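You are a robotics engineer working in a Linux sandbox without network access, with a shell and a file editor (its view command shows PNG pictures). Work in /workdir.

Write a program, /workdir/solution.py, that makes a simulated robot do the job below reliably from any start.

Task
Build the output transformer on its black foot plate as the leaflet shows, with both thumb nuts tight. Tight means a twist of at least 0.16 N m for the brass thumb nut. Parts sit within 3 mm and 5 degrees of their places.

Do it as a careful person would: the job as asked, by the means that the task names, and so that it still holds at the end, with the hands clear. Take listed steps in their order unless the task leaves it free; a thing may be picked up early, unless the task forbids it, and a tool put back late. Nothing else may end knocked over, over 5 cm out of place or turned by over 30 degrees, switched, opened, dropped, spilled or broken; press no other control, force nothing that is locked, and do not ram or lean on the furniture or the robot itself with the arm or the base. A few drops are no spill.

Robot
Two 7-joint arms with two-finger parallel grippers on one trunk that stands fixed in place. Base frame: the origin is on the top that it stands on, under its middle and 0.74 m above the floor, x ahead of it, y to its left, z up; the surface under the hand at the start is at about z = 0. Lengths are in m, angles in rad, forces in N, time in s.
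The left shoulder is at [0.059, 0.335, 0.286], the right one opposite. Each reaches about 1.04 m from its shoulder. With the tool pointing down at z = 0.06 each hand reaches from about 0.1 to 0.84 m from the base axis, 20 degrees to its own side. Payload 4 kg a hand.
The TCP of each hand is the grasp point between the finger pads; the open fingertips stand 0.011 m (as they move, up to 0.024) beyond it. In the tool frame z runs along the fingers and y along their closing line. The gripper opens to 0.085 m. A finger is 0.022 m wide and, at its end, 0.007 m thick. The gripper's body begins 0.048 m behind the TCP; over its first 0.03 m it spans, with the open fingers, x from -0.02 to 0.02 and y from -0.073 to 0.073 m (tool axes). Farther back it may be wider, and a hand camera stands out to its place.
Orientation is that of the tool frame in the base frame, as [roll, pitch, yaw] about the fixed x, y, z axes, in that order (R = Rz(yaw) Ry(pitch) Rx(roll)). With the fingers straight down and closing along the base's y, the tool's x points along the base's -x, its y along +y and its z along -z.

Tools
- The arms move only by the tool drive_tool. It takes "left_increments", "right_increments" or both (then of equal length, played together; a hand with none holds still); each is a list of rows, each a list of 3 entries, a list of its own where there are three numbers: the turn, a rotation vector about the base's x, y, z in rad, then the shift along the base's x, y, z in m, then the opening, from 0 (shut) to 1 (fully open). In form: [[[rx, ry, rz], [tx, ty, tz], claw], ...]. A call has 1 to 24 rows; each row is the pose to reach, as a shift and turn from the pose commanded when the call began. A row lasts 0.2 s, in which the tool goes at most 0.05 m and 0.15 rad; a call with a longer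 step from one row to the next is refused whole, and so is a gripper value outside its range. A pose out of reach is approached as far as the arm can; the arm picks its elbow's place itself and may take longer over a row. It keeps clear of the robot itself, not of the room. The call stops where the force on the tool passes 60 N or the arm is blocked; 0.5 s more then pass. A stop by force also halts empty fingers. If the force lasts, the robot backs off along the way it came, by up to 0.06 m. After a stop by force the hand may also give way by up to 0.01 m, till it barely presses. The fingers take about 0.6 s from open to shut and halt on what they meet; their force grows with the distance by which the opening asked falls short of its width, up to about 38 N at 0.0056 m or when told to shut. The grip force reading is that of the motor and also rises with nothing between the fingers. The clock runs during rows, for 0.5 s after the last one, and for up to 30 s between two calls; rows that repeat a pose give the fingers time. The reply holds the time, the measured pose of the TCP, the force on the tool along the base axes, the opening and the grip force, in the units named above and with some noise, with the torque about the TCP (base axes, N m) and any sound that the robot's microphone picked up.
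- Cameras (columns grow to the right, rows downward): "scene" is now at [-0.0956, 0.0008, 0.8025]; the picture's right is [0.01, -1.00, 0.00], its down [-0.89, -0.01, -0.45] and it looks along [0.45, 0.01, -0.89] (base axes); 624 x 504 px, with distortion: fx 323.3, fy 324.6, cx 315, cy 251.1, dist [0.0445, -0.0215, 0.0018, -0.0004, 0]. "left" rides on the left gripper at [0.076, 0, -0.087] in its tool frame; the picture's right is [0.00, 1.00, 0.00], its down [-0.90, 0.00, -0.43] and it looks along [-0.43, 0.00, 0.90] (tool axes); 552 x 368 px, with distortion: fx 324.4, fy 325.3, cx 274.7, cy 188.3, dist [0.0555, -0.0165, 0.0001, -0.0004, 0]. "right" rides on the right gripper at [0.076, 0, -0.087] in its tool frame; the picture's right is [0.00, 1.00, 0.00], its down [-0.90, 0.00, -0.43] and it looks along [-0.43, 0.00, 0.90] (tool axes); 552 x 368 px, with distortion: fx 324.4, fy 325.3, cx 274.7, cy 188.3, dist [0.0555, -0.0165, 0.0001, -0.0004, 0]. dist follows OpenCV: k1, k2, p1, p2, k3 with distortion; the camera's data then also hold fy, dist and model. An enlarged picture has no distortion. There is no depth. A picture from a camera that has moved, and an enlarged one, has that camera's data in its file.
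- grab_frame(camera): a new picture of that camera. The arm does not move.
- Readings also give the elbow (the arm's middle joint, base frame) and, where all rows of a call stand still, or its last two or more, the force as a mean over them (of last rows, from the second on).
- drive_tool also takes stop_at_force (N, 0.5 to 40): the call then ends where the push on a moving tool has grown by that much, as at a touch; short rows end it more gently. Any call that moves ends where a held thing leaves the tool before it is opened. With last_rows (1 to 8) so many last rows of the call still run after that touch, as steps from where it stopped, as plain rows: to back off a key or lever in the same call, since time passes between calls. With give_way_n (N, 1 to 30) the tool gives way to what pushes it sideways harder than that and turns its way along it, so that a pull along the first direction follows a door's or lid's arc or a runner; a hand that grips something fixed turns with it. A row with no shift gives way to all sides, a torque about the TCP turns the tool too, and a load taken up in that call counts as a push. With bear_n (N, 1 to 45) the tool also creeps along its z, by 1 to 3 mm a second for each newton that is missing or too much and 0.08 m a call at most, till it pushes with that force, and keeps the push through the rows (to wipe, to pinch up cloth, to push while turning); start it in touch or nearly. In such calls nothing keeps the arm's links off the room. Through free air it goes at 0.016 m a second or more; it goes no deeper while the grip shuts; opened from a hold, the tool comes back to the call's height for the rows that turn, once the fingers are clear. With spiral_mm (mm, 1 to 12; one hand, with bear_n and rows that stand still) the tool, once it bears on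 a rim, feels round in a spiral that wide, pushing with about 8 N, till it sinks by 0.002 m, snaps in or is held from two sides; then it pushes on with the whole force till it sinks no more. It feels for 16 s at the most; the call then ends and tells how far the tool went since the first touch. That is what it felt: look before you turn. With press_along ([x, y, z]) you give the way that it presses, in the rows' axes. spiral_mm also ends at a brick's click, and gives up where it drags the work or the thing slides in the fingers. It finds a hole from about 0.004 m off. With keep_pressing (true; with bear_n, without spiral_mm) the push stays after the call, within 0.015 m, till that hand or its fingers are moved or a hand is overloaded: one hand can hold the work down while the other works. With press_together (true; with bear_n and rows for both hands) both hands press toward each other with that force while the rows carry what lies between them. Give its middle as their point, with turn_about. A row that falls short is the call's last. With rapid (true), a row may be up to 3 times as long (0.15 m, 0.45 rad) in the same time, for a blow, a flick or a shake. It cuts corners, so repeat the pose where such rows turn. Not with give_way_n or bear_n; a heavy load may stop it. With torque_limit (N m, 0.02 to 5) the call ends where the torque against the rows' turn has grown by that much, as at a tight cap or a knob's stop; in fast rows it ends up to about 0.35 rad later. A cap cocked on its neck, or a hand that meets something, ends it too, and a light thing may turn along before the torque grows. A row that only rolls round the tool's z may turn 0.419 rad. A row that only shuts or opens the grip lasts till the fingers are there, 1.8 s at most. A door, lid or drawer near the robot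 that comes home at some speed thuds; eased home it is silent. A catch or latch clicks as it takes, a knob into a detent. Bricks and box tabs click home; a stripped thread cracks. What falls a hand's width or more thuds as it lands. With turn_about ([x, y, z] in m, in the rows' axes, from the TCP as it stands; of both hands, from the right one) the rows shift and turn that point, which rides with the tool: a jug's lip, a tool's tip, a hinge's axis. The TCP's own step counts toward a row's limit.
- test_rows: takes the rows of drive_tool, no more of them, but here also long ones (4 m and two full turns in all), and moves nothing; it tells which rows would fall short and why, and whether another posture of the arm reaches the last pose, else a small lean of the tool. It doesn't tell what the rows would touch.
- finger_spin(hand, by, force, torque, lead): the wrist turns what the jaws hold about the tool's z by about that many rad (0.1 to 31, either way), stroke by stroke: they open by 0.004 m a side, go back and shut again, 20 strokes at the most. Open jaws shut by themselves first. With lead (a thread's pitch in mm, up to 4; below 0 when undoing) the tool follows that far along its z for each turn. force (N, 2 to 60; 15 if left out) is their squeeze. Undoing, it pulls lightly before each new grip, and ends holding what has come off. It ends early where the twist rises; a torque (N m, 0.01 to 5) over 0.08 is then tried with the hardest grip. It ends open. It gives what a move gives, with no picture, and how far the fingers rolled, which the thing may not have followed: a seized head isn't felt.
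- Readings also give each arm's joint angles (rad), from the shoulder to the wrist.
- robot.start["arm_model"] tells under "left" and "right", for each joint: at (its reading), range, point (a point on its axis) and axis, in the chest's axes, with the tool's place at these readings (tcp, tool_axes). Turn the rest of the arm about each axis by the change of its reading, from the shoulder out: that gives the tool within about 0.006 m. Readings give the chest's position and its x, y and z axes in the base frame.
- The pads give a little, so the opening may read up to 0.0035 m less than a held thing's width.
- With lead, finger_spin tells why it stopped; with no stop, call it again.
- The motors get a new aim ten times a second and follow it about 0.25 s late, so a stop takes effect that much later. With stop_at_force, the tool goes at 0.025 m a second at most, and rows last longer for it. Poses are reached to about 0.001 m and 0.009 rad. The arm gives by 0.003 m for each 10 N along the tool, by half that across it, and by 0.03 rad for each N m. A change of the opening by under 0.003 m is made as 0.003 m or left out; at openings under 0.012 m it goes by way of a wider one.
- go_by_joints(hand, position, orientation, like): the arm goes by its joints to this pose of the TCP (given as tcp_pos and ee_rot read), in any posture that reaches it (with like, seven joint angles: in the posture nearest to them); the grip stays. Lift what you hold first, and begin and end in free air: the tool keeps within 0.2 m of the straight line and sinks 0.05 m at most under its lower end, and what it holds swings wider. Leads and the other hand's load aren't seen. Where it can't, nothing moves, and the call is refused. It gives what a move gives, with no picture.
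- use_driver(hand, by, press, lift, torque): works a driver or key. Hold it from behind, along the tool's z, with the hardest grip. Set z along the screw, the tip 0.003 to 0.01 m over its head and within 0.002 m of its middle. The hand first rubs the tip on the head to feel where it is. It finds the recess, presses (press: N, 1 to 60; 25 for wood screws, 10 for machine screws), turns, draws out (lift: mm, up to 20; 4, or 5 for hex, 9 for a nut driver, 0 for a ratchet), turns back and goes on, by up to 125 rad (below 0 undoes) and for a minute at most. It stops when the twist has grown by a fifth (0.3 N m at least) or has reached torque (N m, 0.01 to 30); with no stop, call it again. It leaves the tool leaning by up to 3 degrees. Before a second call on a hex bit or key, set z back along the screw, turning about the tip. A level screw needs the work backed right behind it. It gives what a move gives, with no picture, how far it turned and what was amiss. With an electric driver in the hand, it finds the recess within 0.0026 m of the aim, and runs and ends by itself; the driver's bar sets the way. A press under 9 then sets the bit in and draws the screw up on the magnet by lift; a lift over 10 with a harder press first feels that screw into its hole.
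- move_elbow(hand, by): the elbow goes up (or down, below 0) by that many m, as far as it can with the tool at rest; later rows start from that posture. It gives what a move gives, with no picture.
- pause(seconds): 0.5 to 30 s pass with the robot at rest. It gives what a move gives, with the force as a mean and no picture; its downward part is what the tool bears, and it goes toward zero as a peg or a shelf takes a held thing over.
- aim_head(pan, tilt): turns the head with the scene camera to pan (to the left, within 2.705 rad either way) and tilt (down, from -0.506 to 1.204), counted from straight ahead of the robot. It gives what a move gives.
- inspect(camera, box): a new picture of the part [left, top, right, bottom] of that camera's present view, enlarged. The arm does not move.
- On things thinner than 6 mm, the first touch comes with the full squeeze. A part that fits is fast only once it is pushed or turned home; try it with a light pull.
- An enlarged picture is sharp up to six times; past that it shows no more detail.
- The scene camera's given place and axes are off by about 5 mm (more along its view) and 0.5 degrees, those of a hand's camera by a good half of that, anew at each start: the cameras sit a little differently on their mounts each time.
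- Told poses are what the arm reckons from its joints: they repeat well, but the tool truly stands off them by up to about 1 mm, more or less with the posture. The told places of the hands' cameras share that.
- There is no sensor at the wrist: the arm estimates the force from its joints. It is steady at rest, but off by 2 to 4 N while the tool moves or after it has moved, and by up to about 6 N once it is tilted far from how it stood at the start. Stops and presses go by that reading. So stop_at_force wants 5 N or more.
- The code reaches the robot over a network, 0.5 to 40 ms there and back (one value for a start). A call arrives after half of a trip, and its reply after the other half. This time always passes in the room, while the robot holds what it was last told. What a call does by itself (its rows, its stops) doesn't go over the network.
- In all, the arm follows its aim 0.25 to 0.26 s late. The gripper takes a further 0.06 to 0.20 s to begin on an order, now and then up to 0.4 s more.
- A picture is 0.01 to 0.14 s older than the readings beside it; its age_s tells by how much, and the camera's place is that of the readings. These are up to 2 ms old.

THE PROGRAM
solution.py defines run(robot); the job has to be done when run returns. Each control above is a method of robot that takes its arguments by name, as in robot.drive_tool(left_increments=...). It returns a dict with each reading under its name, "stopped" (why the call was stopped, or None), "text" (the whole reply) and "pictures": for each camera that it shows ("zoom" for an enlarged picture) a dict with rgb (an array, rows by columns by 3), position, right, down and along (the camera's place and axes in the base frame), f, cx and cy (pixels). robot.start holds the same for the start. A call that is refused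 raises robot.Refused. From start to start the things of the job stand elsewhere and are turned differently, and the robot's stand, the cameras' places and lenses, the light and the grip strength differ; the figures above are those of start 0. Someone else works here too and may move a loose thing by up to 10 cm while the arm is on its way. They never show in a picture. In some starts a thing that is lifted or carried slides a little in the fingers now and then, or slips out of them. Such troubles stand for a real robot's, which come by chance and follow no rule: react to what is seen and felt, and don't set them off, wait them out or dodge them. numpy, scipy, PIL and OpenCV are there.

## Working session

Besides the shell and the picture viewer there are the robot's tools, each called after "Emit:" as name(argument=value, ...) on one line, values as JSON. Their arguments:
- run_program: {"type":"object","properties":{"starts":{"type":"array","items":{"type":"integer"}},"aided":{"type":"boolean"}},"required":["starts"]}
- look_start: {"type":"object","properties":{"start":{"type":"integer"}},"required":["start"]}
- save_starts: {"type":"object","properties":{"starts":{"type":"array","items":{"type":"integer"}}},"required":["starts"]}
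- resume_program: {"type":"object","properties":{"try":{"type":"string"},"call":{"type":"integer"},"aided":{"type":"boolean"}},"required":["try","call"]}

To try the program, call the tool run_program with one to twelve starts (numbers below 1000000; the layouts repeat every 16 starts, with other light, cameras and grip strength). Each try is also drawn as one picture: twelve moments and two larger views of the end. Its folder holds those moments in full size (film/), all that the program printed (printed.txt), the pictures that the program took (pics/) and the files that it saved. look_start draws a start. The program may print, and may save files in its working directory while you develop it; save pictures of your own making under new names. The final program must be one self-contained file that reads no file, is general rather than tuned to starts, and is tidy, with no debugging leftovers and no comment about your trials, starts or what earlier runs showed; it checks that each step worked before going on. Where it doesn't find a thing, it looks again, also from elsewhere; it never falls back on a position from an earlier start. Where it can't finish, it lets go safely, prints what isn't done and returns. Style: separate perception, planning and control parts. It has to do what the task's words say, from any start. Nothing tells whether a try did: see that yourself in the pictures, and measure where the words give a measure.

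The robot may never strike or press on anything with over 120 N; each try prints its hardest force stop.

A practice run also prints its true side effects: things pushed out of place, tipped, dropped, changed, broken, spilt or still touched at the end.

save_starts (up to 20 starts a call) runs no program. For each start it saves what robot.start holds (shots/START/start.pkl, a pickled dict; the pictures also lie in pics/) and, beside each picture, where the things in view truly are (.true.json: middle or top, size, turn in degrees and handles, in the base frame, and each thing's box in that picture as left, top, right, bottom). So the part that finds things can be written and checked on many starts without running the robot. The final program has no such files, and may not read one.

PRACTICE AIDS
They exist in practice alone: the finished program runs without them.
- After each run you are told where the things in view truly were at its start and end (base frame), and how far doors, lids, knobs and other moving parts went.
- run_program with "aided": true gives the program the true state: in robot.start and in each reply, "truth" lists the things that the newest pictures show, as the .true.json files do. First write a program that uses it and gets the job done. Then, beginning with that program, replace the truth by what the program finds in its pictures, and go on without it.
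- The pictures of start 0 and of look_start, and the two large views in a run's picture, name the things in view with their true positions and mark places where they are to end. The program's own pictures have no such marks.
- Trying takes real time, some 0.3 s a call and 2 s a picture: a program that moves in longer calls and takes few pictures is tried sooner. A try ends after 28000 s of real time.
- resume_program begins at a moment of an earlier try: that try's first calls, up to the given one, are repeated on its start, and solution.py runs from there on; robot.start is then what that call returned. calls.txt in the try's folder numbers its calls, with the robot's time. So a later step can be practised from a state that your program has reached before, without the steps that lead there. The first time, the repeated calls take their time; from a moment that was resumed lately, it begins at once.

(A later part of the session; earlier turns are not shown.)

Emit:
run_program(starts=[65,66,67,68,69,70,71,72])

```text
start 65: the program ran to its end; ended at 1843 s after 1038 calls; force stops 0; side effects: none; picture: runs/048_start65/film.png
truly, at the start (base frame, m): three-legged core middle [0.249, 0.181, 0.037], turned 142.0 degrees; insulating washer middle [0.275, -0.267, 0.024], turned -90.0 degrees; red coil middle [0.344, 0.349, 0.006], turned -16.0 degrees; insulating washer middle [0.36, -0.267, 0.024], turned -90.0 degrees; yellow coil middle [0.352, 0.151, 0.015], turned 9.0 degrees; insulating washer middle [0.445, -0.267, 0.024], turned -90.0 degrees; red coil middle [0.472, 0.212, 0.015], turned -168.0 degrees; core bar middle [0.105, 0.197, 0.007], turned 49.0 degrees; steel clamp middle [0.435, 0.085, 0.022], turned -90.0 degrees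; ceramic spacer middle [0.312, -0.36, 0.008], turned -15.0 degrees; ceramic spacer middle [0.245, -0.16, 0.017], turned 47.0 degrees; brown terminal board middle [0.435, -0.095, 0.028], turned -90.0 degrees; brass thumb nut middle [0.291, -0.126, 0.016], turned 12.0 degrees; brass thumb nut middle [0.212, 0.069, 0.011], turned -160.0 degrees; transformer leaflet middle [0.624, 0.03, 0.133], turned -90.0 degrees; transformer kit board middle [0.36, -0.005, 0.012], turned -90.0 degrees
truly, at the end (base frame, m): three-legged core middle [0.3, -0.004, 0.043], turned 89.0 degrees; red coil middle [0.3, -0.004, 0.064], turned -91.0 degrees; yellow coil middle [0.3, -0.004, 0.05], turned -91.0 degrees; red coil middle [0.3, -0.004, 0.037], turned 89.0 degrees; steel clamp middle [0.3, -0.005, 0.084], turned -90.0 degrees; ceramic spacer middle [0.3, -0.063, 0.097], turned 88.0 degrees; brown terminal board middle [0.301, -0.004, 0.109], turned -90.0 degrees; brass thumb nut middle [0.3, -0.062, 0.116], turned -169.0 degrees; brass thumb nut middle [0.301, 0.054, 0.115], turned -52.0 degrees
DROP core 0.6
DROP washer 0.0
DROP core bar 0.0
DROP thumb nut 0.0
Setback: the thumb nut isn't where it was seen
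The transformer is built and both thumb nuts are tight.
real 1371 s, 273 MB

start 66: the program ran to its end; ended at 1812 s after 1012 calls; force stops 0; side effects: none; picture: runs/048_start66/film.png
truly, at the start (base frame, m): three-legged core middle [0.353, 0.342, 0.033], turned -46.0 degrees; insulating washer middle [0.275, -0.267, 0.024], turned -90.0 degrees; red coil middle [0.41, 0.205, 0.015], turned 94.0 degrees; insulating washer middle [0.36, -0.267, 0.024], turned -90.0 degrees; yellow coil middle [0.441, 0.335, 0.01], turned 69.0 degrees; insulating washer middle [0.445, -0.267, 0.024], turned -90.0 degrees; red coil middle [0.324, 0.17, 0.015], turned -12.0 degrees; core bar middle [0.21, 0.118, 0.014], turned -1.0 degrees; steel clamp middle [0.435, 0.085, 0.022], turned -90.0 degrees; brown terminal board middle [0.435, -0.095, 0.028], turned -90.0 degrees; brass thumb nut middle [0.488, 0.103, 0.016], turned -44.0 degrees; brass thumb nut middle [0.327, -0.164, 0.016], turned -105.0 degrees; black foot plate middle [0.3, -0.005, 0.063], turned -90.0 degrees; transformer kit board middle [0.36, -0.005, 0.012], turned -90.0 degrees; transformer leaflet middle [0.645, 0.01, 0.133], turned -91.0 degrees; steel thumb nut middle [0.245, 0.533, 0.119], turned -90.0 degrees
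truly, at the end (base frame, m): three-legged core middle [0.3, -0.005, 0.043], turned -91.0 degrees; red coil middle [0.3, -0.005, 0.064], turned 89.0 degrees; yellow coil middle [0.301, -0.005, 0.05], turned 89.0 degrees; red coil middle [0.3, -0.005, 0.037], turned -91.0 degrees; steel clamp middle [0.301, -0.005, 0.084], turned -91.0 degrees; ceramic spacer middle [0.3, -0.062, 0.097], turned -143.0 degrees; brown terminal board middle [0.301, -0.004, 0.109], turned -91.0 degrees; brass thumb nut middle [0.301, 0.053, 0.116], turned 72.0 degrees; brass thumb nut middle [0.299, -0.063, 0.115], turned 177.0 degrees
DROP washer 0.0
DROP spacer 0.0
Setback: the jaws didn't close on the spacer
Setback: the spacer isn't where it was seen
DROP spacer 0.5
DROP terminal board 0.0
The transformer is built and both thumb nuts are tight.
real 1382 s, 304 MB

start 67: the program ran to its end; ended at 1849 s after 968 calls; force stops 1, the hardest at 60 N; side effects: none; picture: runs/048_start67/film.png
truly, at the start (base frame, m): three-legged core middle [0.371, 0.543, 0.033], turned 121.0 degrees; insulating washer middle [0.275, -0.067, 0.024], turned -90.0 degrees; red coil middle [0.275, 0.461, 0.015], turned -90.0 degrees; insulating washer middle [0.36, -0.067, 0.024], turned -90.0 degrees; yellow coil middle [0.419, 0.412, 0.015], turned -90.0 degrees; insulating washer middle [0.445, -0.067, 0.024], turned -90.0 degrees; red coil middle [0.202, 0.448, 0.011], turned 81.0 degrees; core bar middle [0.317, 0.375, 0.016], turned 103.0 degrees; steel clamp middle [0.435, 0.285, 0.022], turned -90.0 degrees; ceramic spacer middle [0.17, 0.266, 0.008], turned -155.0 degrees; ceramic spacer middle [0.167, -0.029, 0.008], turned -175.0 degrees; brown terminal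 board middle [0.435, 0.105, 0.028], turned -90.0 degrees; brass thumb nut middle [0.327, -0.148, 0.007], turned 108.0 degrees; brass thumb nut middle [0.215, -0.143, 0.007], turned 79.0 degrees; steel thumb nut middle [0.245, 0.733, 0.119], turned -90.0 degrees; power supply leaflet middle [0.579, 0.795, 0.133], turned -90.0 degrees
truly, at the end (base frame, m): three-legged core middle [0.301, 0.195, 0.043], turned 89.0 degrees; red coil middle [0.301, 0.195, 0.037], turned -91.0 degrees; yellow coil middle [0.301, 0.195, 0.05], turned -91.0 degrees; red coil middle [0.3, 0.195, 0.064], turned -91.0 degrees; core bar middle [0.3, 0.195, 0.078], turned 89.0 degrees; steel clamp middle [0.3, 0.195, 0.084], turned -91.0 degrees; ceramic spacer middle [0.301, 0.137, 0.097], turned -158.0 degrees; brown terminal board middle [0.301, 0.194, 0.109], turned -90.0 degrees; brass thumb nut middle [0.301, 0.253, 0.116], turned -4.0 degrees; brass thumb nut middle [0.3, 0.137, 0.115], turned -24.0 degrees
DROP washer 0.0
DROP yellow coil 0.0
DROP core bar 0.0
DROP clamp 1.0
Setback: the clamp can't be pinned down
Setback: the clamp isn't where it was seen
The transformer is built and both thumb nuts are tight.
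real 1505 s, 286 MB

start 68: the program ran to its end; ended at 1875 s after 1017 calls; force stops 0; side effects: none; picture: runs/048_start68/film.png
truly, at the start (base frame, m): three-legged core middle [0.226, 0.21, 0.037], turned 109.0 degrees; insulating washer middle [0.275, -0.067, 0.024], turned -90.0 degrees; insulating washer middle [0.36, -0.067, 0.024], turned -90.0 degrees; yellow coil middle [0.333, 0.5, 0.015], turned -72.0 degrees; insulating washer middle [0.445, -0.067, 0.024], turned -90.0 degrees; red coil middle [0.266, 0.343, 0.015], turned -28.0 degrees; core bar middle [0.47, 0.523, 0.007], turned 6.0 degrees; steel clamp middle [0.435, 0.285, 0.022], turned -90.0 degrees; ceramic spacer middle [0.481, -0.158, 0.008], turned 138.0 degrees; ceramic spacer middle [0.15, -0.046, 0.008], turned 140.0 degrees; brown terminal board middle [0.435, 0.105, 0.028], turned -90.0 degrees; brass thumb nut middle [0.425, -0.006, 0.016], turned -78.0 degrees; brass thumb nut middle [0.376, -0.009, 0.016], turned -5.0 degrees; transformer leaflet middle [0.621, 0.223, 0.133], turned -91.0 degrees; power supply leaflet middle [0.578, 0.795, 0.133], turned -90.0 degrees; yellow duster middle [0.295, -0.256, 0.018], its own corners [[0.342, -0.23, 0.001], [0.383, -0.307, 0.012], [0.207, -0.263, 0.001], [0.188, -0.182, 0.002]], 24% lying open
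truly, at the end (base frame, m): three-legged core middle [0.3, 0.195, 0.043], turned 90.0 degrees; red coil middle [0.299, 0.196, 0.064], turned 90.0 degrees; yellow coil middle [0.299, 0.196, 0.05], turned -90.0 degrees; red coil middle [0.3, 0.195, 0.037], turned -90.0 degrees; core bar middle [0.299, 0.195, 0.078], turned 90.0 degrees; steel clamp middle [0.3, 0.194, 0.084], turned -90.0 degrees; ceramic spacer middle [0.299, 0.137, 0.097], turned 155.0 degrees; brown terminal board middle [0.299, 0.195, 0.109], turned -90.0 degrees; brass thumb nut middle [0.299, 0.137, 0.116], turned -2.0 degrees; brass thumb nut middle [0.3, 0.253, 0.115], turned -109.0 degrees
DROP washer 0.7
DROP core bar 0.0
DROP terminal board 0.9
Setback: the terminal board can't be pinned down
Setback: the right  in row 4 (right hand): the held thing left the too
DROP thumb nut 0.0
The transformer is built and both thumb nuts are tight.
real 1534 s, 278 MB

start 69: the program ran to its end; ended at 1875 s after 1000 calls; force stops 0; side effects: none; picture: runs/048_start69/film.png
truly, at the start (base frame, m): three-legged core middle [0.142, 0.07, 0.028], turned 27.0 degrees; insulating washer middle [0.275, -0.267, 0.024], turned -90.0 degrees; red coil middle [0.206, 0.259, 0.012], turned 16.0 degrees; insulating washer middle [0.36, -0.267, 0.024], turned -90.0 degrees; yellow coil middle [0.354, 0.138, 0.015], turned 45.0 degrees; insulating washer middle [0.445, -0.267, 0.024], turned -90.0 degrees; red coil middle [0.442, 0.215, 0.015], turned 97.0 degrees; core bar middle [0.465, 0.317, 0.014], turned 59.0 degrees; steel clamp middle [0.435, 0.085, 0.022], turned -90.0 degrees; ceramic spacer middle [0.241, 0.144, 0.017], turned -155.0 degrees; ceramic spacer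 middle [0.36, 0.072, 0.017], turned 75.0 degrees; brown terminal board middle [0.435, -0.095, 0.028], turned -90.0 degrees; brass thumb nut middle [0.357, -0.164, 0.016], turned 127.0 degrees; brass thumb nut middle [0.144, -0.164, 0.007], turned 156.0 degrees; transformer leaflet middle [0.64, -0.048, 0.133], turned -88.0 degrees; transformer kit board middle [0.36, -0.005, 0.012], turned -90.0 degrees
truly, at the end (base frame, m): three-legged core middle [0.3, -0.006, 0.043], turned -91.0 degrees; red coil middle [0.3, -0.005, 0.064], turned 91.0 degrees; yellow coil middle [0.299, -0.006, 0.05], turned 90.0 degrees; red coil middle [0.299, -0.006, 0.037], turned 90.0 degrees; core bar middle [0.3, -0.005, 0.078], turned 90.0 degrees; steel clamp middle [0.3, -0.006, 0.084], turned 90.0 degrees; ceramic spacer middle [0.301, 0.052, 0.097], turned 62.0 degrees; brown terminal board middle [0.3, -0.006, 0.109], turned -90.0 degrees; brass thumb nut middle [0.301, 0.053, 0.116], turned -41.0 degrees; brass thumb nut middle [0.299, -0.063, 0.115], turned 168.0 degrees
DROP core 0.0
DROP red coil 0.8
DROP core bar 0.0
DROP clamp 0.7
The transformer is built and both thumb nuts are tight.
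real 1415 s, 280 MB

start 70: the program ran to its end; ended at 5311 s after 2608 calls; force stops 0; side effects: none; picture: runs/048_start70/film.png
truly, at the start (base frame, m): three-legged core middle [0.186, -0.008, 0.033], turned -132.0 degrees; insulating washer middle [0.275, -0.167, 0.024], turned -90.0 degrees; red coil middle [0.251, 0.368, 0.015], turned 111.0 degrees; insulating washer middle [0.36, -0.167, 0.024], turned -90.0 degrees; yellow coil middle [0.402, 0.422, 0.011], turned -101.0 degrees; insulating washer middle [0.445, -0.167, 0.024], turned -90.0 degrees; red coil middle [0.475, 0.359, 0.015], turned -111.0 degrees; core bar middle [0.496, 0.255, 0.016], turned 75.0 degrees; steel clamp middle [0.435, 0.185, 0.022], turned -90.0 degrees; ceramic spacer middle [0.299, -0.253, 0.008], turned -169.0 degrees; ceramic spacer middle [0.56, -0.176, 0.008], turned -82.0 degrees; brown terminal board middle [0.435, 0.005, 0.028], turned -90.0 degrees; brass thumb nut middle [0.493, -0.074, 0.016], turned 128.0 degrees; brass thumb nut middle [0.169, 0.169, 0.007], turned 175.0 degrees; transformer kit board middle [0.36, 0.095, 0.012], turned -90.0 degrees; black foot plate middle [0.3, 0.095, 0.063], turned -90.0 degrees
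truly, at the end (base frame, m): three-legged core middle [0.3, 0.094, 0.043], turned -90.0 degrees; red coil middle [0.3, 0.094, 0.037], turned 90.0 degrees; yellow coil middle [0.3, 0.095, 0.05], turned -90.0 degrees; red coil middle [0.3, 0.094, 0.064], turned -90.0 degrees; core bar middle [0.537, 0.226, 0.007], turned 88.0 degrees; steel clamp middle [0.516, 0.184, 0.015], turned -89.0 degrees; ceramic spacer middle [0.299, -0.253, 0.008], turned -169.0 degrees; ceramic spacer middle [0.56, -0.176, 0.008], turned -82.0 degrees; brown terminal board middle [0.435, 0.005, 0.028], turned -90.0 degrees; brass thumb nut middle [0.493, -0.074, 0.016], turned 128.0 degrees; brass thumb nut middle [0.169, 0.169, 0.007], turned 175.0 degrees
DROP yellow coil 0.5
DROP core bar 0.2
Setback: no core bar is seen
Setback: no core bar is seen
Setback: no core bar is seen
Setback: no core bar is seen
Setback: no core bar is seen
Setback: no core bar is seen
Setback: no core bar is seen
Setback: no core bar is seen
Setback: the core bar isn't where it was seen
Setback: no core bar is seen
Setback: no core bar is seen
Setback: the core bar isn't where it was seen
Setback: no core bar is seen
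Setback: no core bar is seen
Setback: no core bar is seen
Setback: no core bar is seen
Setback: the core bar isn't where it was seen
Setback: no core bar is seen
Setback: no core bar is seen
Setback: no core bar is seen
Setback: no core bar is seen
Setback: no core bar is seen
Setback: no core bar is seen
Not finished (too many attempts have failed): not built in: core bar, 
real 5366 s, 313 MB

start 71: the program ran to its end; ended at 4340 s after 2285 calls; force stops 0; side effects: none; picture: runs/048_start71/film.png
truly, at the start (base frame, m): three-legged core middle [0.132, 0.068, 0.012], turned 92.0 degrees; insulating washer middle [0.225, -0.117, 0.024], turned -90.0 degrees; red coil middle [0.155, 0.235, 0.011], turned 91.0 degrees; insulating washer middle [0.31, -0.117, 0.024], turned -90.0 degrees; yellow coil middle [0.26, 0.395, 0.015], turned 26.0 degrees; insulating washer middle [0.395, -0.117, 0.024], turned -90.0 degrees; red coil middle [0.321, 0.499, 0.006], turned -50.0 degrees; core bar middle [0.441, 0.407, 0.016], turned 136.0 degrees; steel clamp middle [0.385, 0.235, 0.022], turned -90.0 degrees; ceramic spacer middle [0.215, 0.242, 0.017], turned 164.0 degrees; ceramic spacer middle [0.423, -0.2, 0.008], turned -122.0 degrees; brown terminal board middle [0.385, 0.055, 0.028], turned -90.0 degrees; brass thumb nut middle [0.176, 0.156, 0.016], turned 18.0 degrees; brass thumb nut middle [0.436, -0.025, 0.016], turned 22.0 degrees; transformer kit board middle [0.31, 0.145, 0.012], turned -90.0 degrees; power supply leaflet middle [0.528, 0.745, 0.133], turned -90.0 degrees
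truly, at the end (base frame, m): three-legged core middle [0.25, 0.145, 0.043], turned -90.0 degrees; red coil middle [0.251, 0.144, 0.037], turned 90.0 degrees; yellow coil middle [0.251, 0.144, 0.05], turned -90.0 degrees; red coil middle [0.251, 0.144, 0.064], turned -90.0 degrees; core bar middle [0.25, 0.145, 0.078], turned 90.0 degrees; steel clamp middle [0.25, 0.146, 0.084], turned -90.0 degrees; ceramic spacer middle [0.25, 0.203, 0.097], turned 143.0 degrees; ceramic spacer middle [0.401, -0.279, 0.008], turned 149.0 degrees; brown terminal board middle [0.385, 0.055, 0.028], turned -90.0 degrees; brass thumb nut middle [0.176, 0.156, 0.016], turned 18.0 degrees; brass thumb nut middle [0.436, -0.025, 0.016], turned 22.0 degrees
DROP washer 0.0
DROP red coil 0.0
Setback: the left  in row 4 (left hand): the held thing left the tool;
DROP core bar 0.4
DROP spacer 0.2
Setback: there is no way to grip the spacer
Setback: the spacer isn't where it was seen
Setback: the spacer isn't where it was seen
Setback: no spacer is seen
Setback: there is no way to grip the spacer
Setback: the spacer isn't where it was seen
Setback: no spacer is seen
Setback: the spacer isn't where it was seen
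Setback: no spacer is seen
Setback: there is no way to grip the spacer
Setback: no spacer is seen
Setback: the spacer isn't where it was seen
Setback: there is no way to grip the spacer
Setback: the spacer isn't where it was seen
Setback: no spacer is seen
Setback: there is no way to grip the spacer
Setback: no spacer is seen
Setback: there is no way to grip the spacer
Setback: the spacer isn't where it was seen
Setback: no spacer is seen
Setback: there is no way to grip the spacer
Setback: no spacer is seen
Setback: there is no way to grip the spacer
Not finished (too many attempts have failed): not built in: spacer, te
real 4394 s, 326 MB

start 72: the program ran to its end; ended at 2052 s after 1074 calls; force stops 0; side effects: none; picture: runs/048_start72/film.png
truly, at the start (base frame, m): three-legged core middle [0.219, 0.433, 0.037], turned -149.0 degrees; insulating washer middle [0.225, -0.067, 0.024], turned -90.0 degrees; insulating washer middle [0.31, -0.067, 0.024], turned -90.0 degrees; yellow coil middle [0.459, 0.477, 0.012], turned -92.0 degrees; insulating washer middle [0.395, -0.067, 0.024], turned -90.0 degrees; red coil middle [0.343, 0.547, 0.006], turned 64.0 degrees; core bar middle [0.463, 0.329, 0.011], turned -90.0 degrees; steel clamp middle [0.385, 0.285, 0.022], turned -90.0 degrees; ceramic spacer middle [0.38, -0.126, 0.007], turned -180.0 degrees; ceramic spacer middle [0.457, 0.163, 0.008], turned -84.0 degrees; brown terminal board middle [0.385, 0.105, 0.028], turned -90.0 degrees; brass thumb nut middle [0.219, 0.083, 0.016], turned -122.0 degrees; brass thumb nut middle [0.342, 0.269, 0.016], turned 79.0 degrees; transformer kit board middle [0.31, 0.195, 0.012], turned -90.0 degrees; transformer leaflet middle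 [0.586, 0.189, 0.133], turned -91.0 degrees; black foot plate middle [0.25, 0.195, 0.063], turned -90.0 degrees
truly, at the end (base frame, m): three-legged core middle [0.25, 0.194, 0.043], turned 89.0 degrees; red coil middle [0.25, 0.194, 0.037], turned -91.0 degrees; yellow coil middle [0.251, 0.194, 0.05], turned -91.0 degrees; red coil middle [0.251, 0.193, 0.064], turned 89.0 degrees; core bar middle [0.25, 0.195, 0.078], turned -91.0 degrees; steel clamp middle [0.25, 0.195, 0.084], turned -91.0 degrees; ceramic spacer middle [0.248, 0.136, 0.097], turned -10.0 degrees; ceramic spacer middle [0.25, 0.252, 0.097], turned -66.0 degrees; brown terminal board middle [0.249, 0.195, 0.109], turned -90.0 degrees; brass thumb nut middle [0.249, 0.136, 0.116], turned -58.0 degrees; brass thumb nut middle [0.251, 0.252, 0.115], turned -90.0 degrees
DROP core 0.3
Setback: the jaws didn't close on the red coil
Setback: the red coil isn't where it was seen
Setback: the left  in row 5 (left hand): the held thing left the tool;
DROP core bar 0.0
DROP spacer 0.0
DROP terminal board 0.0
The transformer is built and both thumb nuts are tight.
real 1661 s, 309 MB
```

```bash
cd /workdir; cp -r src /tmp/src_048; ls runs/048_start70 runs/048_start70/film; grep -n -i "drop\|setback" runs/048_start70/log.txt | head -12; grep -n -i "drop\|setback" runs/048_start71/log.txt | head -12; grep -n -i "stop" runs/048_start67/log.txt | grep -v "stop_at" | head
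```

```text
runs/048_start70:
args
calls.txt
film
film.png
fits
log.txt
pics
printed.txt
solution.py
state_0_55.pkl
state_1_91.pkl
state_2_126.pkl
state_3_164.pkl
state_4_199.pkl
state_4_218.pkl
state_5_264.pkl
state_6_300.pkl
state_7_1012.pkl
state_7_1092.pkl
state_7_1213.pkl
state_7_1305.pkl
state_7_1400.pkl
state_7_1458.pkl
state_7_1538.pkl
state_7_1656.pkl
state_7_1761.pkl
state_7_1869.pkl
state_7_1987.pkl
state_7_2105.pkl
state_7_2198.pkl
state_7_2294.pkl
state_7_2402.pkl
state_7_2510.pkl
state_7_336.pkl
state_7_353.pkl
state_7_469.pkl
state_7_549.pkl
state_7_631.pkl
state_7_726.pkl
state_7_821.pkl
state_7_916.pkl

runs/048_start70/film:
00_0s.png
01_128s.png
02_366s.png
03_786s.png
04_1189s.png
05_1672s.png
06_2382s.png
07_2801s.png
08_3236s.png
09_3708s.png
10_4420s.png
11_5311s.png
89: 196.9 !! SETBACK go_by_joints was refused: it found no way there; nothing moved
131: 293.1 DROP yellow coil 0.5
132: 293.8 !! SETBACK 
197: 432.2 DROP core bar 0.2
198: 432.9 !! SETBACK 
245: 653.3 !! SETBACK no core bar is seen
246: 653.3 Setback: no core bar is seen
273: 803.6 !! SETBACK no core bar is seen
274: 803.6 Setback: no core bar is seen
301: 974.4 !! SETBACK no core bar is seen
302: 974.4 Setback: no core bar is seen
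338:1167.4 !! SETBACK no core bar is seen
178: 442.5 DROP washer 0.0
179: 443.2 !! SETBACK 
248: 604.2 DROP red coil 0.0
249: 604.9 !! SETBACK 
263: 627.2 !! SETBACK the left arm stopped short: stopped in row 4 (left hand): the held thing left the tool; the commanded pose is now the measured one
264: 627.2 Setback: the left  in row 4 (left hand): the held thing left the tool;
296: 692.1 DROP core bar 0.4
297: 692.9 !! SETBACK 
364: 863.8 DROP spacer 0.2
365: 864.5 !! SETBACK 
384: 903.4 !! SETBACK there is no way to grip the spacer
385: 903.4 Setback: there is no way to grip the spacer
324: 693.1      [513] drive_tool r {'bear_n': 10} [353.9  87.4  42.8] F [-0.4, 2.0, -0.1] w 0.0 q3 -0.01 stopped in row 19 (right hand): the force on the tool passed its limit at 60 N (the readings are from after the stop); the commanded pose is now the measured one
```

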